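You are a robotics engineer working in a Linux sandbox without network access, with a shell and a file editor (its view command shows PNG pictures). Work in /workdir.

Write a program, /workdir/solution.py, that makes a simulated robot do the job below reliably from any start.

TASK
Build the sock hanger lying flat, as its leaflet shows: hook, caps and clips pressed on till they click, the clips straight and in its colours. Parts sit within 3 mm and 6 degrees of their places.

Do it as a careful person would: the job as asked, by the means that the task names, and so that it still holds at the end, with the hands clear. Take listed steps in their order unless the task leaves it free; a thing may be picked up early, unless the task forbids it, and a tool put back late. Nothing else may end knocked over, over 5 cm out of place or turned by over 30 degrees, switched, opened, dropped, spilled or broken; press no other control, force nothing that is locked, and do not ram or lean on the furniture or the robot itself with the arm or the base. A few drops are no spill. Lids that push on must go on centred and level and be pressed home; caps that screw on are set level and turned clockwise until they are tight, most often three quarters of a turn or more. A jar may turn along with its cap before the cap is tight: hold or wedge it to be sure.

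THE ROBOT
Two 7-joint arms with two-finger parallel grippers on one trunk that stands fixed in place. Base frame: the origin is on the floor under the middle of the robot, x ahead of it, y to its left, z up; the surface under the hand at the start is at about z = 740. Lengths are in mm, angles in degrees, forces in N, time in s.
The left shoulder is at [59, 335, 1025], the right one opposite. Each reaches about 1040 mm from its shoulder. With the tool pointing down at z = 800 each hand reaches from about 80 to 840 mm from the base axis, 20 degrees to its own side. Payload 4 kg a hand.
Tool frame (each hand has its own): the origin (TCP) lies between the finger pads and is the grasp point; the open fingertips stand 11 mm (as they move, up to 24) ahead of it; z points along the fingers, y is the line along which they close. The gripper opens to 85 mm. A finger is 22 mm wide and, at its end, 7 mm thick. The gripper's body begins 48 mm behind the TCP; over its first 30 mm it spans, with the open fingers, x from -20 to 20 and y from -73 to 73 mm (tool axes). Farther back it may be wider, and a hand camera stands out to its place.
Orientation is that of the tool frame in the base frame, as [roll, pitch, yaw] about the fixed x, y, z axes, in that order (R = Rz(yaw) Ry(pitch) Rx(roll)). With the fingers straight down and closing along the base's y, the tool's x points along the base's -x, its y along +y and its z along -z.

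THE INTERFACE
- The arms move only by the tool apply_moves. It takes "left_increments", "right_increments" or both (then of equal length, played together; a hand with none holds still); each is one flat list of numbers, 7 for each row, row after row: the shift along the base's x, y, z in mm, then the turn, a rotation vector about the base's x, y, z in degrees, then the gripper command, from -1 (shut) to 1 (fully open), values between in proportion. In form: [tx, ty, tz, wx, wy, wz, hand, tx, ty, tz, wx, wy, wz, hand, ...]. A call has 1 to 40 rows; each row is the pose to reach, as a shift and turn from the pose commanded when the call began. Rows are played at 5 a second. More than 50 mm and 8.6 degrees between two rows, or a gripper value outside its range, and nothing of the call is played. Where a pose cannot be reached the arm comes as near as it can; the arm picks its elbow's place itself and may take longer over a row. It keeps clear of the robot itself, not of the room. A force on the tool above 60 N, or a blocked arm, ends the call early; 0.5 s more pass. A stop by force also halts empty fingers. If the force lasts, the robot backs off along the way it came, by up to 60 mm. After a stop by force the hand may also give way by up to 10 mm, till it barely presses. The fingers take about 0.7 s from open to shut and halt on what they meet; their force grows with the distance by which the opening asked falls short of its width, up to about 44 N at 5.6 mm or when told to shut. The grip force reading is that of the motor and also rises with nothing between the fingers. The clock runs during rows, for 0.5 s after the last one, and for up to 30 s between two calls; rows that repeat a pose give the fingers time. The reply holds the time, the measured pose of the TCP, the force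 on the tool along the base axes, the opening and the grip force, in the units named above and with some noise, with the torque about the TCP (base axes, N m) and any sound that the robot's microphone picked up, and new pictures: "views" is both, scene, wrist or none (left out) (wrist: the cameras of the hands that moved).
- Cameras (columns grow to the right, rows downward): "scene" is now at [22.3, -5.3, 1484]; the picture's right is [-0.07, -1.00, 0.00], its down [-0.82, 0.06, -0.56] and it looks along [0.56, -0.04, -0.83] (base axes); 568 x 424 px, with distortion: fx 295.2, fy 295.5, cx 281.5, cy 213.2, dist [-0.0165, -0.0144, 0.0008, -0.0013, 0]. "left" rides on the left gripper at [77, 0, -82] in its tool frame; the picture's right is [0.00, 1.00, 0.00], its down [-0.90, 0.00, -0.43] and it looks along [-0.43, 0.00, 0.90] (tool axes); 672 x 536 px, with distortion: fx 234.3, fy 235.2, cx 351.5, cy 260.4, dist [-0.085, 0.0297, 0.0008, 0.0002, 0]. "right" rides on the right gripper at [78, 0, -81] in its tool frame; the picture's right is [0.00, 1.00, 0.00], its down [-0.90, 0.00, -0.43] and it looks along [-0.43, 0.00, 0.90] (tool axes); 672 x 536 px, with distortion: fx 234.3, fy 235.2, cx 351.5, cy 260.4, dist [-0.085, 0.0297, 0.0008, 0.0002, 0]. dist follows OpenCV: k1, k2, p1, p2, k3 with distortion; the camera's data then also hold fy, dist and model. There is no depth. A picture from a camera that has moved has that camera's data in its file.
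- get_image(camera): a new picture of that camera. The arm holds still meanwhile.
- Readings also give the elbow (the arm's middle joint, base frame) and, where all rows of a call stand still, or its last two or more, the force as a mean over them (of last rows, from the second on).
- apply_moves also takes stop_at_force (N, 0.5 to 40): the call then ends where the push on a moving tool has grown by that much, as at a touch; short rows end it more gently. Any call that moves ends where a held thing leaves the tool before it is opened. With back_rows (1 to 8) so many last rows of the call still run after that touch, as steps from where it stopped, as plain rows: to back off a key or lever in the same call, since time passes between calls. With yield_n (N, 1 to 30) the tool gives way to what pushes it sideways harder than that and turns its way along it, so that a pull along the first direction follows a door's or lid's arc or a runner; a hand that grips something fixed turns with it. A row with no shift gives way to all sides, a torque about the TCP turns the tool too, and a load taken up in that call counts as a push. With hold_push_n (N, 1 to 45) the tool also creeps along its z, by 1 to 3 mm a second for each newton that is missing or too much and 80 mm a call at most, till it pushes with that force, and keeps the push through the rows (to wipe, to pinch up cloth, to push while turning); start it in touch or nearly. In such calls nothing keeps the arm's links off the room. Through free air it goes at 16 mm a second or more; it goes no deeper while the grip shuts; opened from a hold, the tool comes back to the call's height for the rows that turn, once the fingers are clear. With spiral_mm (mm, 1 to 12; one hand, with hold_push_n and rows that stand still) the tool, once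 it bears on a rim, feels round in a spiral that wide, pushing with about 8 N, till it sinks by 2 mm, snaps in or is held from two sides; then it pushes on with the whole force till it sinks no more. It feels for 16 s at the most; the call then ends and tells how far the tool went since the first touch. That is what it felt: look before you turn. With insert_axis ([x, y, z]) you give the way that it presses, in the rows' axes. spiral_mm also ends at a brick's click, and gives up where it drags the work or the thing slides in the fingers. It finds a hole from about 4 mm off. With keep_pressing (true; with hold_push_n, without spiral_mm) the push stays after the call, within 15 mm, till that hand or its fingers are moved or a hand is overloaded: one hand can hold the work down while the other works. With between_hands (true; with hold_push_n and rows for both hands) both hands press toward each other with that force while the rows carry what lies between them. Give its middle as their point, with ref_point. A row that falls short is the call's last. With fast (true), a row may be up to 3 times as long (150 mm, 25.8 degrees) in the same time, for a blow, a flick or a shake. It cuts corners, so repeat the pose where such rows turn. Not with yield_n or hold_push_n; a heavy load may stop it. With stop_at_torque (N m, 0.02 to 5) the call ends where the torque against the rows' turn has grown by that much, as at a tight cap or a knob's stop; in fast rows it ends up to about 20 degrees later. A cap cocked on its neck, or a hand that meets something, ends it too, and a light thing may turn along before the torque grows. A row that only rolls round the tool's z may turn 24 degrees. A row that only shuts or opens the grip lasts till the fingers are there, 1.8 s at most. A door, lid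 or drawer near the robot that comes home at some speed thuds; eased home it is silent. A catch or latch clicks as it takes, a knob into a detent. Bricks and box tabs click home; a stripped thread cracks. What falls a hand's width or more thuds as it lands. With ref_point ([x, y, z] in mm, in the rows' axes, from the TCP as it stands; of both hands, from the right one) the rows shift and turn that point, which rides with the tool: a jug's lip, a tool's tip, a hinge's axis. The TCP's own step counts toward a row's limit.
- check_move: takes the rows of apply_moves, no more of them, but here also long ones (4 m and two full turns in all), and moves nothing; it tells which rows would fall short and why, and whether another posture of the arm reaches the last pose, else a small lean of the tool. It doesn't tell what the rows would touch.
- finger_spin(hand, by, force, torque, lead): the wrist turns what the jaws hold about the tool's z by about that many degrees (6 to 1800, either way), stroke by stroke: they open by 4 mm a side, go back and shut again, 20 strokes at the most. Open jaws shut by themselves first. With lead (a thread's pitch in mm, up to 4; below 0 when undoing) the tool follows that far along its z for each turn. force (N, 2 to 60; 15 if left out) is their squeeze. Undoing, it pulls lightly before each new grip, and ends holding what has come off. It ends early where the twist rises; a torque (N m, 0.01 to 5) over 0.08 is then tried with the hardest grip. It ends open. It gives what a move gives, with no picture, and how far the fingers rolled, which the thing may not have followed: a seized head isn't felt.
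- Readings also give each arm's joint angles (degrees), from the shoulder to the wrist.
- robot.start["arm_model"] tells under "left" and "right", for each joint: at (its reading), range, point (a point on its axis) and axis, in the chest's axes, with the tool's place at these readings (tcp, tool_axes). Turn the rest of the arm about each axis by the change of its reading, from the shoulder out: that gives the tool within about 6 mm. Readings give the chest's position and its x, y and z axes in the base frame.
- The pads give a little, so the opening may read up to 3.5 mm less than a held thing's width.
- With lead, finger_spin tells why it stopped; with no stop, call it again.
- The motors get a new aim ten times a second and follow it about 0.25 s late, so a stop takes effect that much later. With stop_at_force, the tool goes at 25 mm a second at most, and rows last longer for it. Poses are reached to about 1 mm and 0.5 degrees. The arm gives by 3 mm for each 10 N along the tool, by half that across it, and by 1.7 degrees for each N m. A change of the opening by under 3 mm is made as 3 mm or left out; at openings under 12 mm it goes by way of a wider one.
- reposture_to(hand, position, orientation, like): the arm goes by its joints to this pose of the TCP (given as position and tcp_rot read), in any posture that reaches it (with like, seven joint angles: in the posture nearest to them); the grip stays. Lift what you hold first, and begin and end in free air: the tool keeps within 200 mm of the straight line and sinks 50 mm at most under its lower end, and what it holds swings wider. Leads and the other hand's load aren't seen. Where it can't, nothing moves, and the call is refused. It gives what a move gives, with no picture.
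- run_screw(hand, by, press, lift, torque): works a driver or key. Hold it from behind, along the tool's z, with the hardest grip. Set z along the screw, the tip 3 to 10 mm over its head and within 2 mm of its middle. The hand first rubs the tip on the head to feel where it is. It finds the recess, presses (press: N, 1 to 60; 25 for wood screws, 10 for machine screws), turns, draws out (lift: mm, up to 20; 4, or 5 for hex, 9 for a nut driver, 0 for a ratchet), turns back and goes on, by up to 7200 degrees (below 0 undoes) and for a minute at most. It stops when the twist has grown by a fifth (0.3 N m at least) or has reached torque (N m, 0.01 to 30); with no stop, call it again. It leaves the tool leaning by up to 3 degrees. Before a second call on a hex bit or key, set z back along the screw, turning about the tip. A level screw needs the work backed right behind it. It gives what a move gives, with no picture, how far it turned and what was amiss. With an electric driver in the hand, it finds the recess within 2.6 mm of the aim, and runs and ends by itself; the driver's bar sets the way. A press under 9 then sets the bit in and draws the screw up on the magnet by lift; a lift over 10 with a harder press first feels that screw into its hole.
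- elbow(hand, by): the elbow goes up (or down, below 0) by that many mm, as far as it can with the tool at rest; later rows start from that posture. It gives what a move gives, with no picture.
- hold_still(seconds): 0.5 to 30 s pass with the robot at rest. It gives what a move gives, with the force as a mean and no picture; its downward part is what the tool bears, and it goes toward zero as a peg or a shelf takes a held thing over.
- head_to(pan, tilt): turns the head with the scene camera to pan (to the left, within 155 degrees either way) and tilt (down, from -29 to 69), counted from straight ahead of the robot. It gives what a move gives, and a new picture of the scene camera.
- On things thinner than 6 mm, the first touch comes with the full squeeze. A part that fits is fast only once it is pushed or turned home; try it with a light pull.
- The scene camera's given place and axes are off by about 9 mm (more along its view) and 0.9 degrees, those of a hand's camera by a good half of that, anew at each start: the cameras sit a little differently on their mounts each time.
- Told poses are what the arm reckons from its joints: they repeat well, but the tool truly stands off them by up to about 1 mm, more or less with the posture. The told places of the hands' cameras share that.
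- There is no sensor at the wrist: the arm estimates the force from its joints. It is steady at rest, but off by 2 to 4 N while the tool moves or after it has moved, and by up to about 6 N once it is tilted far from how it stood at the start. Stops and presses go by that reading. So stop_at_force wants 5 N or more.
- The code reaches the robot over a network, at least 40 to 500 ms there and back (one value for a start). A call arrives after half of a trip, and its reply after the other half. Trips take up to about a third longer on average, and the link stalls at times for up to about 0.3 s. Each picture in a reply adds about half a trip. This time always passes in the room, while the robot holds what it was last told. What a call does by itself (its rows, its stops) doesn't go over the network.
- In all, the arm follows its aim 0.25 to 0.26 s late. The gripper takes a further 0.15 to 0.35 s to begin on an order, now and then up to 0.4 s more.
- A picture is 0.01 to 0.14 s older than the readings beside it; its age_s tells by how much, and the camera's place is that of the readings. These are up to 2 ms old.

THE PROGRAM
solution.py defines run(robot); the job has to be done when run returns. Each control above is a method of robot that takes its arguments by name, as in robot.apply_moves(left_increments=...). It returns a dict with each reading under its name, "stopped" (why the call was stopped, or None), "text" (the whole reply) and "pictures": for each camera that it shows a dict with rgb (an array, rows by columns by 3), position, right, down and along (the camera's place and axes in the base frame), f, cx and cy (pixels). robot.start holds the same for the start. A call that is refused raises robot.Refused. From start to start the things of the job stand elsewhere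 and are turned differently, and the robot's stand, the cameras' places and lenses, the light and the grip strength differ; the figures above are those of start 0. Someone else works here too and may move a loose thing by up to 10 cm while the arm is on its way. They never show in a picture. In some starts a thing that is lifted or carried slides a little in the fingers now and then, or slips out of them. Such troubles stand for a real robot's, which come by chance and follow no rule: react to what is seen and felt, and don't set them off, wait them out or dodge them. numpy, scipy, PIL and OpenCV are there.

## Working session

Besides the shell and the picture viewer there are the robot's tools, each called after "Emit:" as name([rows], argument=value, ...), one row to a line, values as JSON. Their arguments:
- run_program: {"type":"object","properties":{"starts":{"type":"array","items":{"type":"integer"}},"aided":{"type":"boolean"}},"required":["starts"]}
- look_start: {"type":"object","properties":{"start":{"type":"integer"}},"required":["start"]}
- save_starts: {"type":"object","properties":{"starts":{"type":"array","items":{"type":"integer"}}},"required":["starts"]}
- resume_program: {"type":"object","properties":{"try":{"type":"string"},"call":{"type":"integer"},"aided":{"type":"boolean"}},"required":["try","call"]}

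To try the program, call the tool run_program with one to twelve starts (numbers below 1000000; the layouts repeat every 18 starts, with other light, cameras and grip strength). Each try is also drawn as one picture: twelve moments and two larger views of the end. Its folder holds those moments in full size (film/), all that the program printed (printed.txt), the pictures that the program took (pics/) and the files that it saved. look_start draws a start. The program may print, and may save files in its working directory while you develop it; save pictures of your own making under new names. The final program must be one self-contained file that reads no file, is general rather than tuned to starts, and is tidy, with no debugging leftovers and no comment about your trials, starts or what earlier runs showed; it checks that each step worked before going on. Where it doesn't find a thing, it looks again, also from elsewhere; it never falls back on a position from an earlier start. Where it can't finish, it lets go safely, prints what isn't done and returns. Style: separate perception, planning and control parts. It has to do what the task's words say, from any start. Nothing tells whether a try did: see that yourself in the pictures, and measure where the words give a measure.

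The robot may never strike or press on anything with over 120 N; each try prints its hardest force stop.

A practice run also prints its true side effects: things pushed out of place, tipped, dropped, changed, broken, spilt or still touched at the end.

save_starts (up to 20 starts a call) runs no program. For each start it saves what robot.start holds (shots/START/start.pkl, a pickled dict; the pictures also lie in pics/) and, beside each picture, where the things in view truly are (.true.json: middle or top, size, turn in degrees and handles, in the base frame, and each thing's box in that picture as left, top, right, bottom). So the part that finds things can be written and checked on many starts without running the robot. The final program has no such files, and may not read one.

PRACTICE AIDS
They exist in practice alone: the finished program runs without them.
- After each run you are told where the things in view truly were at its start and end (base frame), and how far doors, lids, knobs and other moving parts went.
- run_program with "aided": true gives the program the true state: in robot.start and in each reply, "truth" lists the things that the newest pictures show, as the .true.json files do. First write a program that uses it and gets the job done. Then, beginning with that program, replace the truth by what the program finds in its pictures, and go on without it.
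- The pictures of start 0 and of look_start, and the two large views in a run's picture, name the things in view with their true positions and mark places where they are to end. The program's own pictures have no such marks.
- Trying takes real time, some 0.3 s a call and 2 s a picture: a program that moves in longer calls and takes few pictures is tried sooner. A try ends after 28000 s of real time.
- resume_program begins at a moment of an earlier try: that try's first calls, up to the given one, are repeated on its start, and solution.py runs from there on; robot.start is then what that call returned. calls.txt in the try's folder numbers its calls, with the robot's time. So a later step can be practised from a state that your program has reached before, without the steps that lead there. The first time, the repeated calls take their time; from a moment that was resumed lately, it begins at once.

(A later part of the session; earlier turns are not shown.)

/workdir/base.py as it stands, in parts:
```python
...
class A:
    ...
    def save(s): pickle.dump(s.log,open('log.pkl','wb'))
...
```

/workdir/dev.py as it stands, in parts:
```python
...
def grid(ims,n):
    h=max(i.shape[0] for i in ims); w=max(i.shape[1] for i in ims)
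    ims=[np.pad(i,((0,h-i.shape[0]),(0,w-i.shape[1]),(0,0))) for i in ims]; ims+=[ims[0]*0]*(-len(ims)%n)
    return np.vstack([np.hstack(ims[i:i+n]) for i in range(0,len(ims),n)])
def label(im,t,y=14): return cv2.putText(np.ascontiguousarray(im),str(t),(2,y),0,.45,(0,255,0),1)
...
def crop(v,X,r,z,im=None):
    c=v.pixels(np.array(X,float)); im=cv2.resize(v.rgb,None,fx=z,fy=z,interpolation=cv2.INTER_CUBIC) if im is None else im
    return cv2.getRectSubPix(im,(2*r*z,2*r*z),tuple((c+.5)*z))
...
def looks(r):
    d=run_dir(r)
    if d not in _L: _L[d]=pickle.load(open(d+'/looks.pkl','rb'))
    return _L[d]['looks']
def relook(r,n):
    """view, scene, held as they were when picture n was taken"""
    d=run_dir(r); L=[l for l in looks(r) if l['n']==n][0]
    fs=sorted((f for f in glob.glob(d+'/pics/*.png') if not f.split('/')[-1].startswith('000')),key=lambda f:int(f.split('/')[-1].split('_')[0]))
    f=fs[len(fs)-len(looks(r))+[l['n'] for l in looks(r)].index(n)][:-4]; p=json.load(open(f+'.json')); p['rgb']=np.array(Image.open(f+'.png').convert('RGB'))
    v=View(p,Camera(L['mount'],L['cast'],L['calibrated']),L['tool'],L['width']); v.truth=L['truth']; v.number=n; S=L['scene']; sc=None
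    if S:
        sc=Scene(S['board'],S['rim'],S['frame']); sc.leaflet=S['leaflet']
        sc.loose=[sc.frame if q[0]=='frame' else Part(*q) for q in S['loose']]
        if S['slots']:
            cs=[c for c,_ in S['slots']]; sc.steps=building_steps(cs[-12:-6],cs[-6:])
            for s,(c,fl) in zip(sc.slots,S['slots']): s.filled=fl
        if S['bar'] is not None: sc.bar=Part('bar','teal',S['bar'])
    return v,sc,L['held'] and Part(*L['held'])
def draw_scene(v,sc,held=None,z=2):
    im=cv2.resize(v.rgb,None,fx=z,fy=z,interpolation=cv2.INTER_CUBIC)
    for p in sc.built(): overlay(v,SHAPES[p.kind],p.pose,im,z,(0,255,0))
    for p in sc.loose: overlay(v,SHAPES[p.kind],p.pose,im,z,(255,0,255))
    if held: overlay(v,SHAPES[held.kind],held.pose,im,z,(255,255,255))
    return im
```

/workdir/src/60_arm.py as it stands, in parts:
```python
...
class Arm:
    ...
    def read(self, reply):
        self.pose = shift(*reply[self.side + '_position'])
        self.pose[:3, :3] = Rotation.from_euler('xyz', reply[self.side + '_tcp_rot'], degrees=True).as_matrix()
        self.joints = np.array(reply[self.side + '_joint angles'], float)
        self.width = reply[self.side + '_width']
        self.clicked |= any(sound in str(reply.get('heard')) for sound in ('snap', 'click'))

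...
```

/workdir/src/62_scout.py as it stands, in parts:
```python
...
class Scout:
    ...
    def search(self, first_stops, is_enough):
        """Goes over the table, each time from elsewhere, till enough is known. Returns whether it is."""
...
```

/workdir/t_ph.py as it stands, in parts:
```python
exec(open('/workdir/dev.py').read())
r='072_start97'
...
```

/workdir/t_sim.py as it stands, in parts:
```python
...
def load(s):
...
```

```bash
cd /workdir && cat > t_end.py <<'EOF'
import sys,glob,json,numpy as np,cv2
from PIL import Image
def ortho(f,c,half=(150,185),s=1.15,z=760):
    p=json.load(open(f[:-4]+'.json')); im=np.array(Image.open(f).convert('RGB'))
    X,Y=np.meshgrid(c[0]+half[0]-np.arange(int(2*half[0]*s))/s,c[1]+half[1]-np.arange(int(2*half[1]*s))/s,indexing='ij')
    R=np.array([p['right'],p['down'],p['along']]); L=(np.stack([X,Y,X*0+z],-1)-p['position'])@R.T
    K=np.array([[p['f'],0,p['cx']],[0,p.get('fy',p['f']),p['cy']],[0,0,1]])
    uv=cv2.projectPoints(L.reshape(-1,3),np.zeros(3),np.zeros(3),K,np.array(p['dist'],float))[0].reshape(*X.shape,2).astype(np.float32)
    return cv2.remap(im,uv[...,0],uv[...,1],cv2.INTER_CUBIC)
ims=[]
for d in sys.argv[2:]:
    fs=sorted(glob.glob(d+'/pics/*.png'),key=lambda f:int(f.split('/')[-1].split('_')[0]))
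    P=[np.array(json.load(open(f[:-4]+'.json'))['position']) for f in fs[-2:]]
    c=(P[0]+P[1])/2+[100,0,0]
    a,b=ortho(fs[-2],c,(160,185)),ortho(fs[-1],c,(160,185)); w=a.shape[1]//2; a[:,w:]=b[:,w:]
    ims.append(cv2.putText(a,d.split('/')[-1],(3,15),0,.5,(0,0,0),1))
ims+=[ims[0]*0]*(-len(ims)%4)
Image.fromarray(np.vstack([np.hstack(ims[i:i+4]) for i in range(0,len(ims),4)])).save('v/'+sys.argv[1])
EOF
python3 t_end.py ends_074.png runs/074_* runs/075_*
```

```text
(no output)
```

View /workdir/v/ends_074.png

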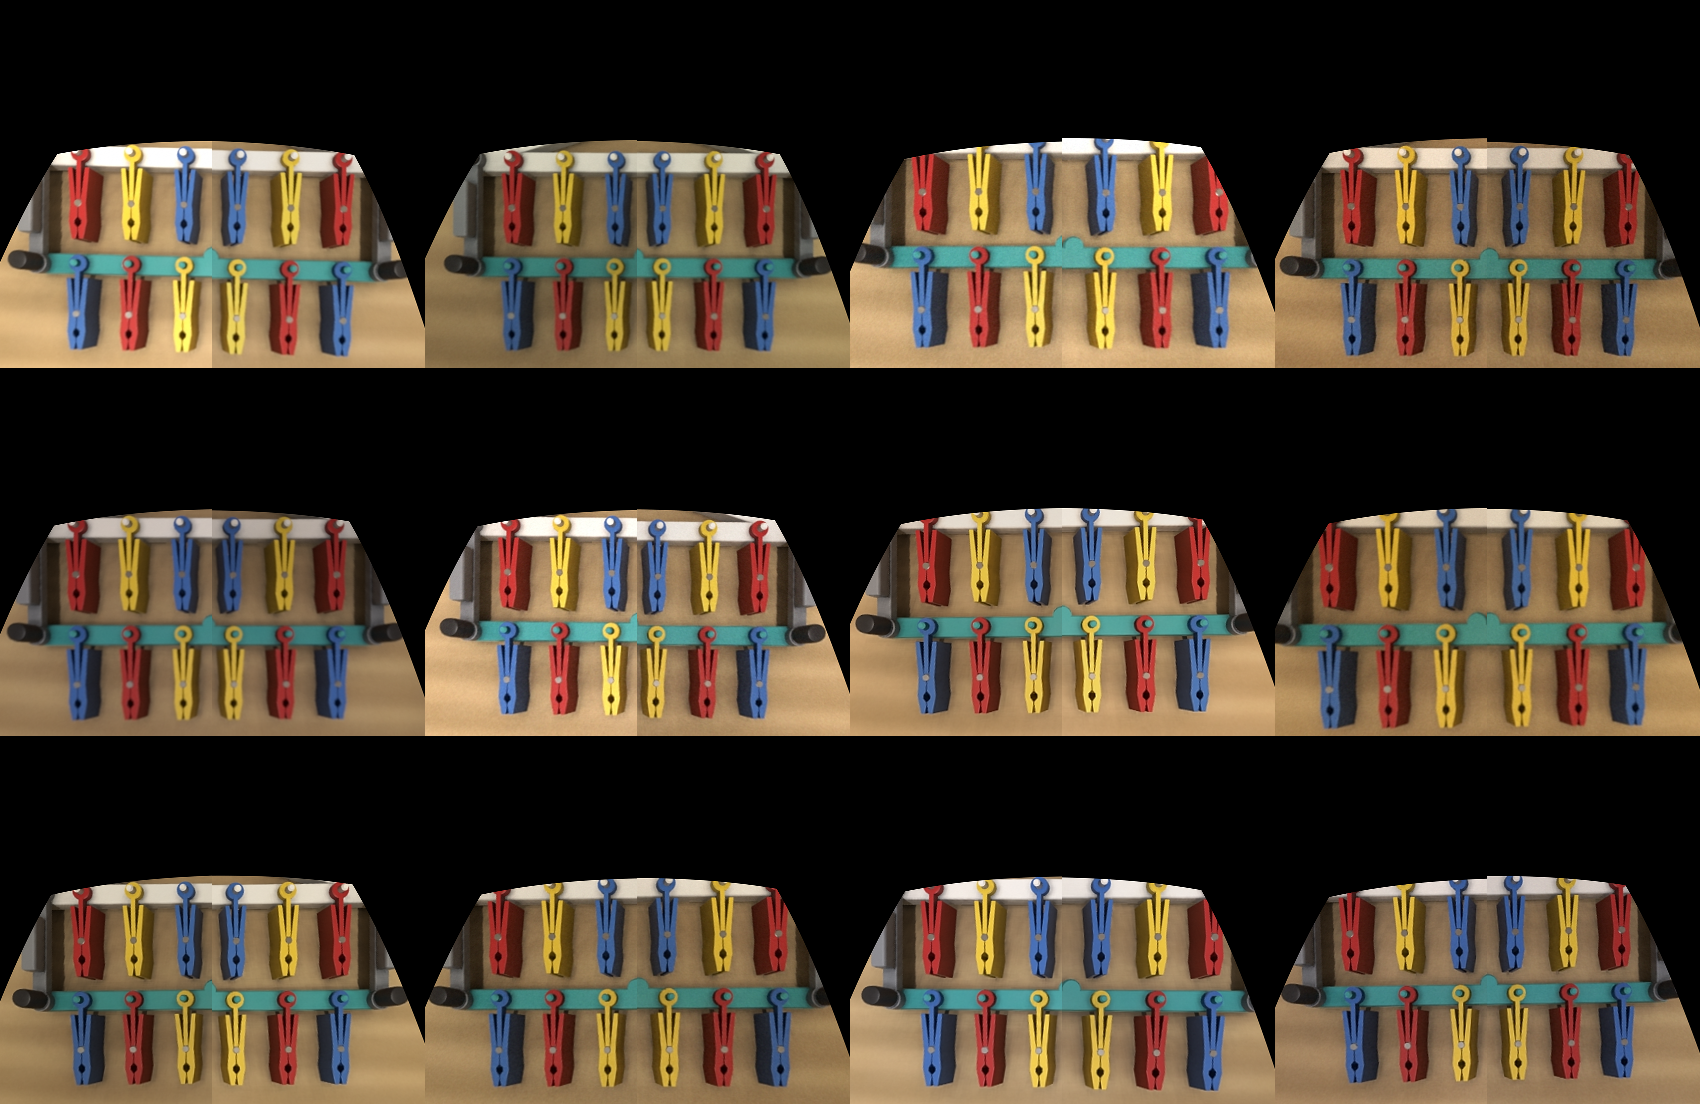

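Emit:
run_program(starts=[113,114,115,116,117,122,205,314,423,532,641,750])

```text
start 113: the program ran to its end; ended at 1070 s after 589 calls; force stops 0; side effects: none; picture: runs/076_start113/film.png
truly, at the start (base frame, mm): white hanger frame middle [715.0, -65.0, 760.0], turned -90.0 degrees; teal hanger bar middle [529.0, -65.0, 760.0], turned -90.0 degrees; grey hanger link middle [728.0, 356.0, 755.0], turned 84.0 degrees; grey hanger link middle [854.0, -494.0, 748.0], turned 1.0 degrees; teal hanger hook middle [765.0, -315.0, 756.0], turned -90.0 degrees; black press cap middle [817.0, 60.0, 755.0], turned -173.0 degrees; black press cap middle [857.0, 241.0, 746.0], turned 101.0 degrees; black press cap middle [858.0, -234.0, 746.0], turned 110.0 degrees; black press cap middle [730.0, -390.0, 755.0], turned -90.0 degrees; red hanger clip middle [618.0, 107.0, 756.0], turned -180.0 degrees; yellow hanger clip middle [642.0, -464.0, 756.0], turned -74.0 degrees; blue hanger clip middle [559.0, 304.0, 756.0], turned -9.0 degrees; blue hanger clip middle [663.0, -318.0, 756.0], turned -98.0 degrees; yellow hanger clip middle [531.0, -510.0, 756.0], turned -178.0 degrees; red hanger clip middle [694.0, 285.0, 756.0], turned -60.0 degrees; blue hanger clip middle [514.0, -323.0, 756.0], turned -48.0 degrees
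truly, at the end (base frame, mm): white hanger frame middle [726.0, -67.0, 760.0], turned -89.0 degrees; teal hanger bar middle [609.0, -68.0, 761.0], turned -89.0 degrees; grey hanger link middle [651.0, 82.0, 766.0], turned 91.0 degrees; grey hanger link middle [654.0, -218.0, 766.0], turned 91.0 degrees; teal hanger hook middle [784.0, -67.0, 756.0], turned -89.0 degrees; black press cap middle [699.0, 83.0, 770.0], turned -172.0 degrees; black press cap middle [603.0, 82.0, 770.0], turned 102.0 degrees; black press cap middle [606.0, -218.0, 770.0], turned -90.0 degrees; red hanger clip middle [571.0, -137.0, 756.0], turned -90.0 degrees; yellow hanger clip middle [571.0, -92.0, 756.0], turned -89.0 degrees; blue hanger clip middle [666.0, -45.0, 756.0], turned -89.0 degrees; blue hanger clip middle [572.0, -183.0, 756.0], turned -89.0 degrees; yellow hanger clip middle [570.0, -45.0, 756.0], turned -90.0 degrees; red hanger clip middle [665.0, 47.0, 756.0], turned -89.0 degrees; blue hanger clip middle [569.0, 46.0, 756.0], turned -89.0 degrees; red hanger clip middle [570.0, 1.0, 756.0], turned -90.0 degrees
Trouble: the grey link has moved
Trouble: the fingers met something at the grey link
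The sock hanger is built.

start 114: the simulator could not run this start; take another

start 115: the simulator could not run this start; take another

start 116: the program did not end by itself; ended at 76 s after 44 calls; force stops 0; side effects: none; picture: runs/076_start116/film.png
truly, at the start (base frame, mm): white hanger frame middle [615.0, 85.0, 760.0], turned -90.0 degrees; teal hanger bar middle [429.0, 85.0, 760.0], turned -90.0 degrees; grey hanger link middle [715.0, 518.0, 755.0], turned -49.0 degrees; grey hanger link middle [889.0, -176.0, 746.0], turned 50.0 degrees; teal hanger hook middle [739.0, -117.0, 754.0], turned -5.0 degrees; black press cap middle [705.0, 324.0, 755.0], turned -147.0 degrees; black press cap middle [621.0, 492.0, 755.0], turned 2.0 degrees; black press cap middle [661.0, -201.0, 755.0], turned -111.0 degrees; black press cap middle [618.0, -281.0, 755.0], turned 113.0 degrees; red hanger clip middle [527.0, 458.0, 756.0], turned 101.0 degrees; yellow hanger clip middle [417.0, -115.0, 756.0], turned 111.0 degrees; blue hanger clip middle [393.0, 304.0, 757.0], turned -84.0 degrees; blue hanger clip middle [530.0, -265.0, 756.0], turned 33.0 degrees; yellow hanger clip middle [450.0, -381.0, 749.0], turned -2.0 degrees; red hanger clip middle [408.0, 538.0, 747.0], turned -80.0 degrees; blue hanger clip middle [543.0, -162.0, 756.0], turned 125.0 degrees
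truly, at the end (base frame, mm): white hanger frame middle [615.0, 85.0, 760.0], turned -90.0 degrees; teal hanger bar middle [429.0, 85.0, 760.0], turned -90.0 degrees; grey hanger link middle [715.0, 518.0, 755.0], turned -49.0 degrees; grey hanger link middle [889.0, -176.0, 746.0], turned 50.0 degrees; teal hanger hook middle [739.0, -117.0, 754.0], turned -5.0 degrees; black press cap middle [705.0, 324.0, 755.0], turned -147.0 degrees; black press cap middle [621.0, 492.0, 755.0], turned 2.0 degrees; black press cap middle [661.0, -201.0, 755.0], turned -111.0 degrees; black press cap middle [618.0, -281.0, 755.0], turned 113.0 degrees; red hanger clip middle [527.0, 458.0, 756.0], turned 101.0 degrees; yellow hanger clip middle [417.0, -115.0, 756.0], turned 111.0 degrees; blue hanger clip middle [393.0, 304.0, 757.0], turned -84.0 degrees; blue hanger clip middle [530.0, -265.0, 756.0], turned 33.0 degrees; yellow hanger clip middle [450.0, -381.0, 749.0], turned -2.0 degrees; red hanger clip middle [408.0, 538.0, 747.0], turned -80.0 degrees; blue hanger clip middle [543.0, -162.0, 756.0], turned 125.0 degrees

start 117: the program ran to its end; ended at 1491 s after 665 calls; force stops 0; side effects: none; picture: runs/076_start117/film.png
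truly, at the start (base frame, mm): white hanger frame middle [616.0, 35.0, 760.0], turned -90.0 degrees; teal hanger bar middle [357.0, 76.0, 751.0], turned 94.0 degrees; grey hanger link middle [610.0, 417.0, 755.0], turned 48.0 degrees; grey hanger link middle [738.0, -342.0, 753.0], turned -169.0 degrees; teal hanger hook middle [716.0, -49.0, 756.0], turned 163.0 degrees; black press cap middle [753.0, 235.0, 746.0], turned -172.0 degrees; black press cap middle [698.0, 182.0, 755.0], turned 29.0 degrees; black press cap middle [650.0, -192.0, 755.0], turned 168.0 degrees; black press cap middle [707.0, -167.0, 755.0], turned 118.0 degrees; red hanger clip middle [428.0, 398.0, 756.0], turned -78.0 degrees; yellow hanger clip middle [480.0, 44.0, 756.0], turned 140.0 degrees; blue hanger clip middle [414.0, 289.0, 756.0], turned -46.0 degrees; blue hanger clip middle [427.0, -239.0, 756.0], turned -166.0 degrees; yellow hanger clip middle [433.0, -337.0, 756.0], turned -71.0 degrees; red hanger clip middle [520.0, 128.0, 756.0], turned 112.0 degrees; blue hanger clip middle [510.0, -83.0, 756.0], turned -27.0 degrees
truly, at the end (base frame, mm): white hanger frame middle [630.0, 36.0, 760.0], turned -91.0 degrees; teal hanger bar middle [512.0, 39.0, 761.0], turned -91.0 degrees; grey hanger link middle [559.0, 187.0, 766.0], turned 88.0 degrees; grey hanger link middle [553.0, -112.0, 766.0], turned -92.0 degrees; teal hanger hook middle [688.0, 34.0, 756.0], turned -92.0 degrees; black press cap middle [511.0, 189.0, 770.0], turned -170.0 degrees; black press cap middle [608.0, 186.0, 770.0], turned -3.0 degrees; black press cap middle [601.0, -114.0, 770.0], turned 166.0 degrees; black press cap middle [504.0, -111.0, 770.0], turned 116.0 degrees; red hanger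 clip middle [568.0, -78.0, 756.0], turned -91.0 degrees; yellow hanger clip middle [473.0, 17.0, 756.0], turned -91.0 degrees; blue hanger clip middle [571.0, 60.0, 756.0], turned -91.0 degrees; blue hanger clip middle [476.0, 155.0, 756.0], turned -91.0 degrees; yellow hanger clip middle [474.0, 63.0, 756.0], turned -91.0 degrees; red hanger clip middle [475.0, 109.0, 756.0], turned -91.0 degrees; blue hanger clip middle [471.0, -75.0, 756.0], turned -91.0 degrees
Trouble: the blue clip has slipped out of the fingers
Trouble: the yellow clip has moved
Trouble: the part for the bar's clip 5 is held badly
Trouble: the red clip has slipped out of the fingers
The sock hanger is built.

start 122: the simulator could not run this start; take another

start 205: the simulator could not run this start; take another

start 314: the simulator could not run this start; take another

start 423: the program ran to its end; ended at 1212 s after 674 calls; force stops 0; side effects: none; picture: runs/076_start423/film.png
truly, at the start (base frame, mm): white hanger frame middle [616.0, 35.0, 760.0], turned -90.0 degrees; teal hanger bar middle [357.0, 76.0, 751.0], turned 94.0 degrees; grey hanger link middle [610.0, 417.0, 755.0], turned 48.0 degrees; grey hanger link middle [738.0, -342.0, 753.0], turned -169.0 degrees; teal hanger hook middle [716.0, -49.0, 756.0], turned 163.0 degrees; black press cap middle [753.0, 235.0, 746.0], turned -172.0 degrees; black press cap middle [698.0, 182.0, 755.0], turned 29.0 degrees; black press cap middle [650.0, -192.0, 755.0], turned 168.0 degrees; black press cap middle [707.0, -167.0, 755.0], turned 118.0 degrees; red hanger clip middle [428.0, 398.0, 756.0], turned -78.0 degrees; yellow hanger clip middle [480.0, 44.0, 756.0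], turned 140.0 degrees; blue hanger clip middle [414.0, 289.0, 756.0], turned -46.0 degrees; blue hanger clip middle [427.0, -239.0, 756.0], turned -166.0 degrees; yellow hanger clip middle [433.0, -337.0, 756.0], turned -71.0 degrees; red hanger clip middle [520.0, 128.0, 756.0], turned 112.0 degrees; blue hanger clip middle [510.0, -83.0, 756.0], turned -27.0 degrees
truly, at the end (base frame, mm): white hanger frame middle [627.0, 32.0, 760.0], turned -90.0 degrees; teal hanger bar middle [510.0, 31.0, 761.0], turned -89.0 degrees; grey hanger link middle [552.0, 181.0, 766.0], turned 90.0 degrees; grey hanger link middle [555.0, -119.0, 766.0], turned -90.0 degrees; teal hanger hook middle [685.0, 33.0, 756.0], turned -88.0 degrees; black press cap middle [504.0, 181.0, 770.0], turned -170.0 degrees; black press cap middle [601.0, 182.0, 770.0], turned -1.0 degrees; black press cap middle [603.0, -118.0, 770.0], turned 167.0 degrees; black press cap middle [507.0, -119.0, 770.0], turned 118.0 degrees; red hanger clip middle [569.0, -84.0, 756.0], turned -89.0 degrees; yellow hanger clip middle [472.0, 8.0, 756.0], turned -89.0 degrees; blue hanger clip middle [568.0, 54.0, 756.0], turned -89.0 degrees; blue hanger clip middle [470.0, 146.0, 756.0], turned -89.0 degrees; yellow hanger clip middle [471.0, 54.0, 756.0], turned -90.0 degrees; red hanger clip middle [472.0, -38.0, 756.0], turned -89.0 degrees; blue hanger clip middle [473.0, -84.0, 756.0], turned -90.0 degrees
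Trouble: the grey link has moved
The sock hanger is built.

start 532: the program ran to its end; ended at 1019 s after 586 calls; force stops 0; side effects: none; picture: runs/076_start532/film.png
truly, at the start (base frame, mm): white hanger frame middle [665.0, 35.0, 760.0], turned -90.0 degrees; teal hanger bar middle [479.0, 35.0, 760.0], turned -90.0 degrees; grey hanger link middle [773.0, 480.0, 754.0], turned -71.0 degrees; grey hanger link middle [758.0, -413.0, 753.0], turned 75.0 degrees; teal hanger hook middle [834.0, -217.0, 747.0], turned -142.0 degrees; black press cap middle [745.0, 304.0, 755.0], turned -25.0 degrees; black press cap middle [825.0, 202.0, 746.0], turned -53.0 degrees; black press cap middle [717.0, -206.0, 755.0], turned 111.0 degrees; red hanger clip middle [602.0, 216.0, 756.0], turned 8.0 degrees; yellow hanger clip middle [456.0, -301.0, 756.0], turned -46.0 degrees; blue hanger clip middle [545.0, 297.0, 756.0], turned 18.0 degrees; blue hanger clip middle [563.0, -81.0, 756.0], turned -41.0 degrees; yellow hanger clip middle [505.0, -409.0, 756.0], turned -152.0 degrees; red hanger clip middle [600.0, 416.0, 756.0], turned 1.0 degrees; blue hanger clip middle [482.0, -218.0, 756.0], turned -98.0 degrees; red hanger clip middle [555.0, 12.0, 756.0], turned 85.0 degrees
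truly, at the end (base frame, mm): white hanger frame middle [675.0, 34.0, 760.0], turned -91.0 degrees; teal hanger bar middle [558.0, 36.0, 761.0], turned -90.0 degrees; grey hanger link middle [603.0, 185.0, 766.0], turned -91.0 degrees; grey hanger link middle [600.0, -115.0, 766.0], turned 89.0 degrees; teal hanger hook middle [733.0, 33.0, 756.0], turned -91.0 degrees; black press cap middle [554.0, 186.0, 770.0], turned -24.0 degrees; black press cap middle [552.0, -114.0, 770.0], turned -52.0 degrees; black press cap middle [651.0, 184.0, 770.0], turned 86.0 degrees; black press cap middle [648.0, -116.0, 770.0], turned 111.0 degrees; red hanger clip middle [616.0, 149.0, 756.0], turned -90.0 degrees; yellow hanger clip middle [616.0, 104.0, 756.0], turned -91.0 degrees; blue hanger clip middle [615.0, 12.0, 756.0], turned -91.0 degrees; blue hanger clip middle [616.0, 57.0, 756.0], turned -90.0 degrees; yellow hanger clip middle [519.0, 13.0, 756.0], turned -91.0 degrees; red hanger clip middle [614.0, -81.0, 756.0], turned -90.0 degrees; blue hanger clip middle [518.0, -79.0, 756.0], turned -91.0 degrees
The sock hanger is built.

start 641: the simulator could not run this start; take another

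start 750: the simulator could not run this start; take another
```

```bash
cd /workdir; ls runs | grep 076; ls -la runs/076_start116; cat runs/076_start116/printed.txt; tail -8 runs/076_start116/calls.txt; sed -n 36,52p runs/076_start113/calls.txt; free -m; nproc; df -h /workdir /tmp | cat; du -sh runs; cat /sys/fs/cgroup/memory.max /sys/fs/cgroup/memory.events /sys/fs/cgroup/memory.peak 2>/dev/null; dmesg 2>/dev/null | tail -5; cat wrap/dev_wrap.py | tail -30
```

```text
076_start113
076_start114
076_start115
076_start116
076_start117
076_start122
076_start205
076_start314
076_start423
076_start532
076_start641
076_start750
total 1372
drwxr-xr-x   4 agent agent    4096 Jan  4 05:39 .
drwxr-xr-x 177 agent agent    4096 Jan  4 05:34 ..
-rw-r--r--   1 agent agent     923 Jan  1  1970 calls.txt
drwxr-xr-x   2 agent agent    4096 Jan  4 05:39 film
-rw-r--r--   1 agent agent 1237713 Jan  1  1970 film.png
drwxr-xr-x   2 agent agent    4096 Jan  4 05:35 pics
-rw-r--r--   1 agent agent       0 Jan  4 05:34 printed.txt
-rw-r--r--   1 agent agent  140940 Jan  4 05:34 solution.py
37 66.3 s apply_moves
38 66.5 s get_image
39 68.3 s apply_moves
40 68.5 s get_image
41 71.0 s apply_moves
42 71.1 s get_image
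43 75.3 s apply_moves
44 75.5 s get_image
36 59.6 s get_image
37 61.3 s apply_moves
38 61.3 s get_image
39 63.0 s apply_moves
40 63.0 s get_image
41 65.2 s apply_moves
42 65.3 s get_image
43 70.3 s apply_moves
44 70.4 s get_image
45 73.1 s apply_moves
46 73.5 s get_image
47 80.8 s apply_moves
48 81.1 s get_image
49 84.2 s apply_moves
50 84.5 s get_image
51 87.0 s apply_moves
52 89.2 s apply_moves
               total        used        free      shared  buff/cache   available
Mem:            3984         354        3529          13         335        3630
Swap:              0           0           0
2
Filesystem      Size  Used Avail Use% Mounted on
/dev/vda        252G  7.9G   74G  10% /
/dev/vda        252G  7.9G   74G  10% /
5.8G	runs
def is_still_there(view, part):
    r = _there(view, part); P('THERE', r, show(part), show(view)); DEV['looks'][-1]['there'] = (part.kind, part.colour, part.pose.copy(), part.rest); return r
_held = find_held
def find_held(view, part):
    r = _held(view, part); d = inverse(part.pose) @ r.pose; P('held', show(r), 'moved', d[:3, 3], rotation_vector(d)); return r
for _o, _names in ((Scout, 'find_workplace survey read_leaflet look_at review search'), (Builder, 'recover'),
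                   (Handler, 'pick ease_off_work nudge move_work lay_down thread thread_link press_home press_with_fingertips mount straighten set_down')):
    for _n in _names.split(): traced(_o, _n)
traced(Planner, 'next_plan', args=False); traced(Scene, 'fill'); traced(Scene, 'loosen'); traced(Arm, 'press'); traced(None, 'calibrate', args=False)
_seat = Scene.seat_error
def seat_error(self, view, slot):
    r = _seat(self, view, slot); P('seat', slot.name, None if r is None else ps(r)); return r
Scene.seat_error = seat_error
_inspect = Scout.inspect
def inspect(self):
    r = _inspect(self); P('INSPECTED', '; '.join(f"{s.name[4:]} " + ('None' if e is None else f'{e[0,3]:.1f} {e[1,3]:.1f} h{heading(e):.1f}') for s, e in r.items())); return r
Scout.inspect = inspect
_init = Scout.__init__
def __init__(self, arms): DEV['builder'] = self; _init(self, arms)
Scout.__init__ = __init__
_Tinit = Trouble.__init__
def _t(self, *a): P('!! TROUBLE', *a); _Tinit(self, *a)
Trouble.__init__ = _t
_run = run
def run(robot):
    try: _run(Spy(robot))
    except Exception: P(traceback.format_exc()); print(traceback.format_exc()[-900:])
    finally:
        P('END', DEV['calls'], 'calls', DEV['t'], 's; cpu', round(time.process_time() - DEV['cpu']))
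        pickle.dump(dict(looks=DEV['looks'], start={k: v for k, v in robot.start.items() if k != 'pictures'}), open('looks.pkl', 'wb'))
```

Emit:
run_program(starts=[116], aided=true)

```text
start 116: the program ran to its end; ended at 398 s after 202 calls; force stops 0; side effects: none; picture: runs/077_start116/film.png
truly, at the start (base frame, mm): white hanger frame middle [615.0, 85.0, 760.0], turned -90.0 degrees; teal hanger bar middle [429.0, 85.0, 760.0], turned -90.0 degrees; grey hanger link middle [715.0, 518.0, 755.0], turned -49.0 degrees; grey hanger link middle [889.0, -176.0, 746.0], turned 50.0 degrees; teal hanger hook middle [739.0, -117.0, 754.0], turned -5.0 degrees; black press cap middle [705.0, 324.0, 755.0], turned -147.0 degrees; black press cap middle [621.0, 492.0, 755.0], turned 2.0 degrees; black press cap middle [661.0, -201.0, 755.0], turned -111.0 degrees; black press cap middle [618.0, -281.0, 755.0], turned 113.0 degrees; red hanger clip middle [527.0, 458.0, 756.0], turned 101.0 degrees; yellow hanger clip middle [417.0, -115.0, 756.0], turned 111.0 degrees; blue hanger clip middle [393.0, 304.0, 757.0], turned -84.0 degrees; blue hanger clip middle [530.0, -265.0, 756.0], turned 33.0 degrees; yellow hanger clip middle [450.0, -381.0, 749.0], turned -2.0 degrees; red hanger clip middle [408.0, 538.0, 747.0], turned -80.0 degrees; blue hanger clip middle [543.0, -162.0, 756.0], turned 125.0 degrees
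truly, at the end (base frame, mm): white hanger frame middle [616.0, 85.0, 760.0], turned -90.0 degrees; teal hanger bar middle [499.0, 86.0, 760.0], turned -90.0 degrees; grey hanger link middle [656.0, 445.0, 755.0], turned -90.0 degrees; grey hanger link middle [889.0, -176.0, 746.0], turned 50.0 degrees; teal hanger hook middle [674.0, 85.0, 756.0], turned -90.0 degrees; black press cap middle [705.0, 324.0, 755.0], turned -147.0 degrees; black press cap middle [621.0, 492.0, 755.0], turned 2.0 degrees; black press cap middle [661.0, -201.0, 755.0], turned -111.0 degrees; black press cap middle [618.0, -281.0, 755.0], turned 113.0 degrees; red hanger clip middle [527.0, 458.0, 756.0], turned 102.0 degrees; yellow hanger clip middle [417.0, -115.0, 756.0], turned 111.0 degrees; blue hanger clip middle [392.0, 304.0, 757.0], turned -84.0 degrees; blue hanger clip middle [530.0, -265.0, 756.0], turned 33.0 degrees; yellow hanger clip middle [450.0, -381.0, 749.0], turned -2.0 degrees; red hanger clip middle [408.0, 538.0, 747.0], turned -80.0 degrees; blue hanger clip middle [543.0, -162.0, 756.0], turned 125.0 degrees
Trouble: the fingers missed the teal hook
Trouble: the teal hook has moved
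Trouble: the fingers missed the teal hook
Stopped: the job makes no headway
Not done: the left link, the right link, the frame's left cap, the frame's right cap, the bar's left cap, the bar's right cap, the frame's clip 1, the frame's clip 2, the frame's clip 3, the frame's clip 4, the frame's clip 5, the frame's clip 6, the bar's clip 1, the bar's clip 2, the bar's clip 3, the bar's clip 4, the bar's clip 5, the bar's clip 6
```

```bash
cd /workdir && python3 - <<'EOF'
import re
last=(0,0)
for l in open('runs/077_start116/log.txt'):
    m=re.search(r'MEM (\d+) (\d+)',l)
    if not m: continue
    a,b=map(int,m.groups())
    if abs(a-last[0])>20 or b-a>40: print(a,b,l.strip()[:70]); last=(a,b)
EOF
grep -n "hook\|TROUBLE" runs/077_start116/log.txt | sed 's/ *MEM.*//' | cut -c1-210 | head -70
```

```text
93 94 > find_workplace   MEM 93 94
154 154 < calibrate ([589.9 85.6 747.2 h0.0 t0.0], 0.96) (0.4s)   MEM 154 154
203 203 < calibrate ([588.8 84.6 748.6 h-0.1 t0.0], 0.96) (0.4s)   MEM 203 203
294 297 > read_leaflet   MEM 294 297
311 379 observe view43 [749.44  85.08 748.75] 250 (1.7s)   MEM 311 379
321 375 observe view13 [ 531.02  366.7  1075.66] 311 (2.3s)   MEM 321 375
338 391 observe view15 [ 631.63  366.03 1077.27] 312 (2.3s)   MEM 338 391
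354 409 observe view25 [ 612.62   88.44 1057.31] 293 (3.1s)   MEM 354 409
371 424 observe view29 [ 522.65 -191.7  1079.83] 315 (2.6s)   MEM 371 424
386 439 observe view31 [ 622.52 -192.69 1080.03] 315 (2.1s)   MEM 386 439
403 457 observe view41 [ 614.46   83.81 1058.69] 294 (3.0s)   MEM 403 457
301 402 > look_at white frame r0 [588.8 84.6 748.7 h-0.1 t0.0] s0.00 89.92   M
55:     new teal hook r0 [735.2 -152.2 739.8 h87.6 t12.3] s0.62
147:< next_plan Plan(right G(teal hook r0 [735.7 -151.7 739.8 h88.5 t12.3] s0.65 tool[738.8 -101.9 772.5 y88.5 p8.0 r-0.0] w53.1 o79.1) -> [467.3 -58.7 748.7 h-0.0 t0.0]) (0.3s)
148:> look_at teal hook r0 [735.7 -151.7 739.8 h88.5 t12.3] s0.65 88.51
153:     fresh teal hook r0 [733.9 -152.0 739.8 h85.9 t12.3] s0.63 moved [-1.75 -0.29  0.  ]
155:< next_plan Plan(right G(teal hook r0 [733.9 -152.0 739.8 h85.9 t12.3] s0.63 tool[739.3 -102.4 772.5 y85.9 p8.0 r-0.0] w53.1 o79.1) -> [467.3 -58.7 748.7 h-0.0 t0.0]) (0.2s)
156:> pick G(teal hook r0 [733.9 -152.0 739.8 h85.9 t12.3] s0.63 tool[739.3 -102.4 772.5 y85.9 p8.0 r-0.0] w53.1 o79.1)
159:  THERE True teal hook r0 [733.9 -152.0 739.8 h85.9 t12.3] s0.63 view80
162:  !! TROUBLE the fingers missed the teal hook
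175:     fresh teal hook r0 [765.0 -147.3 739.7 h99.2 t0.0] s0.82 moved [31.14  4.64 -0.06]
178:< next_plan Plan(left G(teal hook r0 [765.0 -147.3 739.7 h99.2 t0.0] s0.82 tool[759.5 -141.6 773.5 y-83.7 p31.7 r10.5] w14.8 o40.8) -> [467.4 37.3 748.7 h-0.0 t0.0]) (0.4s)
181:> look_at teal hook r0 [765.0 -147.3 739.7 h99.2 t0.0] s0.82 -83.67
187:     fresh teal hook r0 [767.0 -147.5 739.7 h99.2 t0.0] s0.76 moved [ 1.96 -0.21  0.  ]
189:< next_plan Plan(left G(teal hook r0 [767.0 -147.5 739.7 h99.2 t0.0] s0.76 tool[761.5 -141.8 773.5 y-83.7 p31.7 r10.5] w14.8 o40.8) -> [467.4 37.3 748.7 h-0.0 t0.0]) (0.3s)
190:> pick G(teal hook r0 [767.0 -147.5 739.7 h99.2 t0.0] s0.76 tool[761.5 -141.8 773.5 y-83.7 p31.7 r10.5] w14.8 o40.8)
195:  THERE False teal hook r0 [767.0 -147.5 739.7 h99.2 t0.0] s0.76 view98
196:  !! TROUBLE the teal hook has moved
210:     new teal hook r0 [827.3 -121.7 739.7 h100.1 t0.0] s0.83
211:     gone teal hook r0 [767.0 -147.5 739.7 h99.2 t0.0] s0.76
213:< next_plan Plan(right G(teal hook r0 [827.3 -121.7 739.7 h100.1 t0.0] s0.83 tool[821.2 -124.3 772.2 y101.1 p7.8 r-15.0] w14.8 o40.8) -> [467.3 -46.7 748.7 h-0.0 t0.0]) (0.4s)
216:> look_at teal hook r0 [827.3 -121.7 739.7 h100.1 t0.0] s0.83 101.13
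222:     fresh teal hook r0 [825.5 -123.0 739.7 h100.2 t0.0] s0.85 moved [-1.89 -1.31  0.  ]
224:< next_plan Plan(right G(teal hook r0 [825.5 -123.0 739.7 h100.2 t0.0] s0.85 tool[819.3 -125.6 772.2 y101.3 p7.8 r-15.0] w14.8 o40.8) -> [467.3 -46.7 748.7 h-0.0 t0.0]) (0.3s)
225:> pick G(teal hook r0 [825.5 -123.0 739.7 h100.2 t0.0] s0.85 tool[819.3 -125.6 772.2 y101.3 p7.8 r-15.0] w14.8 o40.8)
230:  THERE True teal hook r0 [825.5 -123.0 739.7 h100.2 t0.0] s0.85 view115
235:  !! TROUBLE the fingers missed the teal hook
238:  !! TROUBLE the right arm was stopped: stopped in row 3 (right hand): the held thing left the tool; the commanded pose is now the measured one
248:     fresh teal hook r0 [831.7 -118.2 739.7 h123.3 t0.0] s0.81 moved [6.24 4.76 0.  ]
250:< next_plan Plan(left G(teal hook r0 [831.7 -118.2 739.7 h123.3 t0.0] s0.81 tool[800.6 -70.8 765.7 y-56.7 p32.0 r-0.0] w51.4 o77.4) -> [473.3 3.3 748.7 h30.0 t0.0]) (0.3s)
253:> look_at teal hook r0 [831.7 -118.2 739.7 h123.3 t0.0] s0.81 -56.70
259:     fresh teal hook r0 [833.8 -118.2 739.7 h123.4 t0.0] s0.79 moved [ 2.08 -0.02  0.  ]
261:< next_plan Plan(left G(teal hook r0 [833.8 -118.2 739.7 h123.4 t0.0] s0.79 tool[802.6 -70.9 765.7 y-56.6 p32.0 r-0.0] w51.4 o77.4) -> [473.3 3.3 748.7 h30.0 t0.0]) (0.2s)
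262:> pick G(teal hook r0 [833.8 -118.2 739.7 h123.4 t0.0] s0.79 tool[802.6 -70.9 765.7 y-56.6 p32.0 r-0.0] w51.4 o77.4)
265:  THERE True teal hook r0 [833.8 -118.2 739.7 h123.4 t0.0] s0.79 view132
272:  held teal hook r0 [472.2 3.1 791.3 h30.3 t1.2] s0.84 moved [-0.79  0.14 -0.32] [ 0.48 -1.54  0.28]
279:< next_plan Plan(left G(teal hook r0 [473.3 3.1 748.7 h30.0 t0.0] s0.79 tool[471.3 2.0 781.8 y30.0 p12.0 r-0.0] w15.0 o31.0) -> <the hook>) (0.0s)
280:> look_at teal hook r0 [473.3 3.1 748.7 h30.0 t0.0] s0.79 30.00
287:     fresh teal hook r0 [473.3 3.3 748.7 h29.9 t0.0] s0.85 moved [ 0.    0.15 -0.  ]
289:< next_plan Plan(left G(teal hook r0 [473.3 3.3 748.7 h29.9 t0.0] s0.85 tool[471.3 2.1 781.8 y29.9 p12.0 r-0.0] w15.0 o31.0) -> <the hook>) (0.0s)
290:> pick G(teal hook r0 [473.3 3.3 748.7 h29.9 t0.0] s0.85 tool[471.3 2.1 781.8 y29.9 p12.0 r-0.0] w15.0 o31.0)
295:  THERE True teal hook r0 [473.3 3.3 748.7 h29.9 t0.0] s0.85 view150
299:> mount <the hook>
302:  held teal hook r0 [578.0 84.4 769.8 h-0.0 t2.3] s0.76 moved [ 0.83  0.06 -0.36] [-0.08 -2.3   0.13]
311:  > press_home teal hook r0 [637.9 85.3 748.7 h0.0 t0.0] s0.85 on<the hook>
312:    > press_with_fingertips <the hook>
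317:      seat the hook [-0.4 -0.1 0.0 h-0.1 t0.0]
325:    > fill <the hook> teal hook r0 [637.9 85.3 748.7 h0.0 t0.0] s0.85 on<the hook>
330:    seat the hook [0.1 -0.1 0.0 h-0.2 t0.0]
388:!! TROUBLE the job makes no headway
```

```bash
cd /workdir && sed -n '155,166p;205,242p' runs/077_start116/log.txt | sed 's/ *MEM.*//' | cut -c1-200; cat > t_tmp.py <<'EOF'
exec(open('/workdir/dev.py').read())
r='077_start116'; ims=[]
ns=[l['n'] for l in looks(r)]; print(ns)
for n in (ns[ns.index(80)-1],80,ns[ns.index(115)-1],115):
    v,sc,held=relook(r,n)
    print(n,[(t['name'],t['centre'],t['yaw'],t.get('size')) for t in v.truth if 'hook' in t['name'] or 'link' in t['name']] if isinstance(v.truth,list) else type(v.truth))
    h=[p for p in sc.loose if p.kind=='hook'][0]
    ims.append(label(crop(v,h.middle,130,2,draw_scene(v,sc,held,2)),n))
save('tmp.png',grid(ims,2))
EOF
python3 t_tmp.py
```

```text
< next_plan Plan(right G(teal hook r0 [733.9 -152.0 739.8 h85.9 t12.3] s0.63 tool[739.3 -102.4 772.5 y85.9 p8.0 r-0.0] w53.1 o79.1) -> [467.3 -58.7 748.7 h-0.0 t0.0]) (0.2s)
> pick G(teal hook r0 [733.9 -152.0 739.8 h85.9 t12.3] s0.63 tool[739.3 -102.4 772.5 y85.9 p8.0 r-0.0] w53.1 o79.1)
  #78 153s r 5 [739.4 -102.6 796.6 y85.9 p8.2 r-0.1] F [0. 0. 0.] w79.2 J [  9  71 -25] E -272
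  #79 picture 080_right
  THERE True teal hook r0 [733.9 -152.0 739.8 h85.9 t12.3] s0.63 view80
  #80 156s r 8 [739.0 -102.0 772.0 y85.9 p8.2 r-0.1] F [-1. -2.  2.] w79.2 J [  9  73 -25] E -272 {'stop_at_force': 8}
  #81 158s r 1 [739.3 -101.7 773.7 y85.9 p8.3 r0.2] F [-1. -1.  2.] w9.2 J [  9  73 -25] E -271
  !! TROUBLE the fingers missed the teal hook
> recover 1
  #82 160s r 1 [739.4 -102.5 773.7 y85.9 p7.8 r0.1] F [ 0. -1.  2.] w18.0 J [  9  73 -25] E -270
  #83 161s r 4 [739.4 -102.3 814.9 y85.9 p8.0 r0.1] F [-0. -2. -0.] w18.0 J [ 10  71 -25] E -269
  > review
  #101 204s l 2 [527.6 84.5 941.4 y-0.2 p10.1 r-0.2] F [-1. -1. -0.] w85.2 J [56 32 40] E 146
  #102 207s l reposture_to [527.8 84.9 942.0 y-0.3 p10.0 r0.0] F [-1. -1. -0.] w85.2 J [31 29  1] E 229
  #103 209s l 8 [727.4 -118.8 866.4 y1.2 p28.3 r-11.8] F [-1. -2. -0.] w85.2 J [39 58  5] E 110
  #104 picture 105_left
  observe view105 [ 762.   -141.8   748.75] 170 (1.6s)
     new teal hook r0 [827.3 -121.7 739.7 h100.1 t0.0] s0.83
     gone teal hook r0 [767.0 -147.5 739.7 h99.2 t0.0] s0.76
> next_plan
< next_plan Plan(right G(teal hook r0 [827.3 -121.7 739.7 h100.1 t0.0] s0.83 tool[821.2 -124.3 772.2 y101.1 p7.8 r-15.0] w14.8 o40.8) -> [467.3 -46.7 748.7 h-0.0 t0.0]) (0.4s)
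#105 214s l 11 [498.7 260.0 880.4 y0.1 p0.1 r-0.1] F [ 0. -2.  1.] w85.2 J [ 6 29 -4] E 313
#106 217s l reposture_to [249.5 399.8 1000.4 y0.1 p0.3 r0.2] F [-0. -1.  0.] w85.2 J [-18 -12   2] E 309
> look_at teal hook r0 [827.3 -121.7 739.7 h100.1 t0.0] s0.83 101.13
  #107 220s r 8 [501.1 -259.8 879.1 y0.0 p-0.3 r-0.1] F [ 0. -2.  0.] w84.8 J [ 5 30 -5] E -316
  #108 221s r reposture_to [500.9 -259.9 879.4 y0.0 p-0.3 r-0.1] F [ 1. -2.  0.] w84.8 J [ 9 30  0] E -304
  #109 225s r 17 [795.4 -97.6 823.6 y103.3 p14.3 r-20.1] F [-1. -0.  0.] w84.8 J [  0  66 -35] E -335
  #110 picture 111_right
  observe view111 [819.65 -78.35 746.75] 110 (1.1s)
     fresh teal hook r0 [825.5 -123.0 739.7 h100.2 t0.0] s0.85 moved [-1.89 -1.31  0.  ]
> next_plan
< next_plan Plan(right G(teal hook r0 [825.5 -123.0 739.7 h100.2 t0.0] s0.85 tool[819.3 -125.6 772.2 y101.3 p7.8 r-15.0] w14.8 o40.8) -> [467.3 -46.7 748.7 h-0.0 t0.0]) (0.3s)
> pick G(teal hook r0 [825.5 -123.0 739.7 h100.2 t0.0] s0.85 tool[819.3 -125.6 772.2 y101.3 p7.8 r-15.0] w14.8 o40.8)
  #111 228s r 3 [795.1 -97.7 879.6 y103.2 p14.5 r-19.8] F [-1. -0.  0.] w40.8 J [  1  63 -36] E -332
  #112 231s r reposture_to [795.0 -97.4 879.2 y103.1 p14.5 r-19.7] F [ 0. -1.  0.] w40.8 J [12 59  1] E -260
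  #113 233s r 6 [819.1 -125.6 799.0 y101.5 p7.6 r-15.3] F [-1.  0.  1.] w40.8 J [14 70  6] E -243
  #114 picture 115_right
  THERE True teal hook r0 [825.5 -123.0 739.7 h100.2 t0.0] s0.85 view115
  #115 236s r 8 [819.4 -126.3 774.8 y101.3 p8.2 r-14.9] F [-1. -2.  3.] w40.8 J [13 72  5] E -245 {'stop_at_force': 8}
  #116 237s r 1 [819.5 -126.3 774.9 y101.3 p8.2 r-14.9] F [-1. -2.  3.] w20.7 J [13 72  5] E -245
  #117 238s r 3 [819.5 -125.1 772.3 y101.4 p7.7 r-14.8] F [-1. -2.  1.] w20.7 J [13 73  6] E -242 {'stop_at_force': 8}
  #118 240s r 1 [820.2 -125.7 774.2 y100.9 p7.7 r-15.0] F [-0. -2.  2.] w0.0 J [13 72  6] E -242
  !! TROUBLE the fingers missed the teal hook
> recover 1
  #119 241s r 5 [819.5 -125.1 798.8 y101.0 p7.6 r-15.2] F [-1. -2.  0.] w0.0 J [14 71  6] E -243  STOP e tool; the commanded pose is now the measured one
  !! TROUBLE the right arm was stopped: stopped in row 3 (right hand): the held thing left the tool; the commanded pose is now the measured one
  > review
    #120 245s r 16 [528.5 86.3 942.0 y-0.1 p9.9 r0.3] F [ 1. -2. -0.] w85.2 J [62 46 37] E -66
    #121 picture 122_right
    track frame 0.98 [589.1 84.7 748.7 h-0.1 t0.0] moved [-0.9 -1.3 0.0 h-0.1 t0.0]
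[5, 9, 13, 15, 17, 19, 21, 23, 25, 29, 31, 33, 35, 37, 39, 41, 43, 45, 47, 51, 53, 58, 64, 66, 71, 78, 80, 86, 88, 94, 98, 101, 105, 111, 115, 122, 124, 130, 132, 137, 146, 150, 155, 163, 172, 174, 176, 181, 187, 189, 191, 196]
78 [('grey hanger link', [715.0, 518.0, 755.0], -49.0, [18.0, 114.0, 13.0]), ('grey hanger link', [889.0, -176.0, 746.0], 50.0, [18.0, 114.0, 13.0]), ('teal hanger hook', [739.0, -117.0, 754.0], -5.0, [52.0, 85.0, 14.0])]
80 [('grey hanger link', [715.0, 518.0, 755.0], -49.0, [18.0, 114.0, 13.0]), ('grey hanger link', [889.0, -176.0, 746.0], 50.0, [18.0, 114.0, 13.0]), ('teal hanger hook', [739.0, -117.0, 754.0], -5.0, [52.0, 85.0, 14.0])]
111 [('grey hanger link', [889.0, -176.0, 746.0], 50.0, [18.0, 114.0, 13.0]), ('teal hanger hook', [821.0, -88.0, 747.0], 10.0, [52.0, 85.0, 14.0])]
115 [('grey hanger link', [889.0, -176.0, 746.0], 50.0, [18.0, 114.0, 13.0]), ('teal hanger hook', [821.0, -88.0, 747.0], 10.0, [52.0, 85.0, 14.0])]
```

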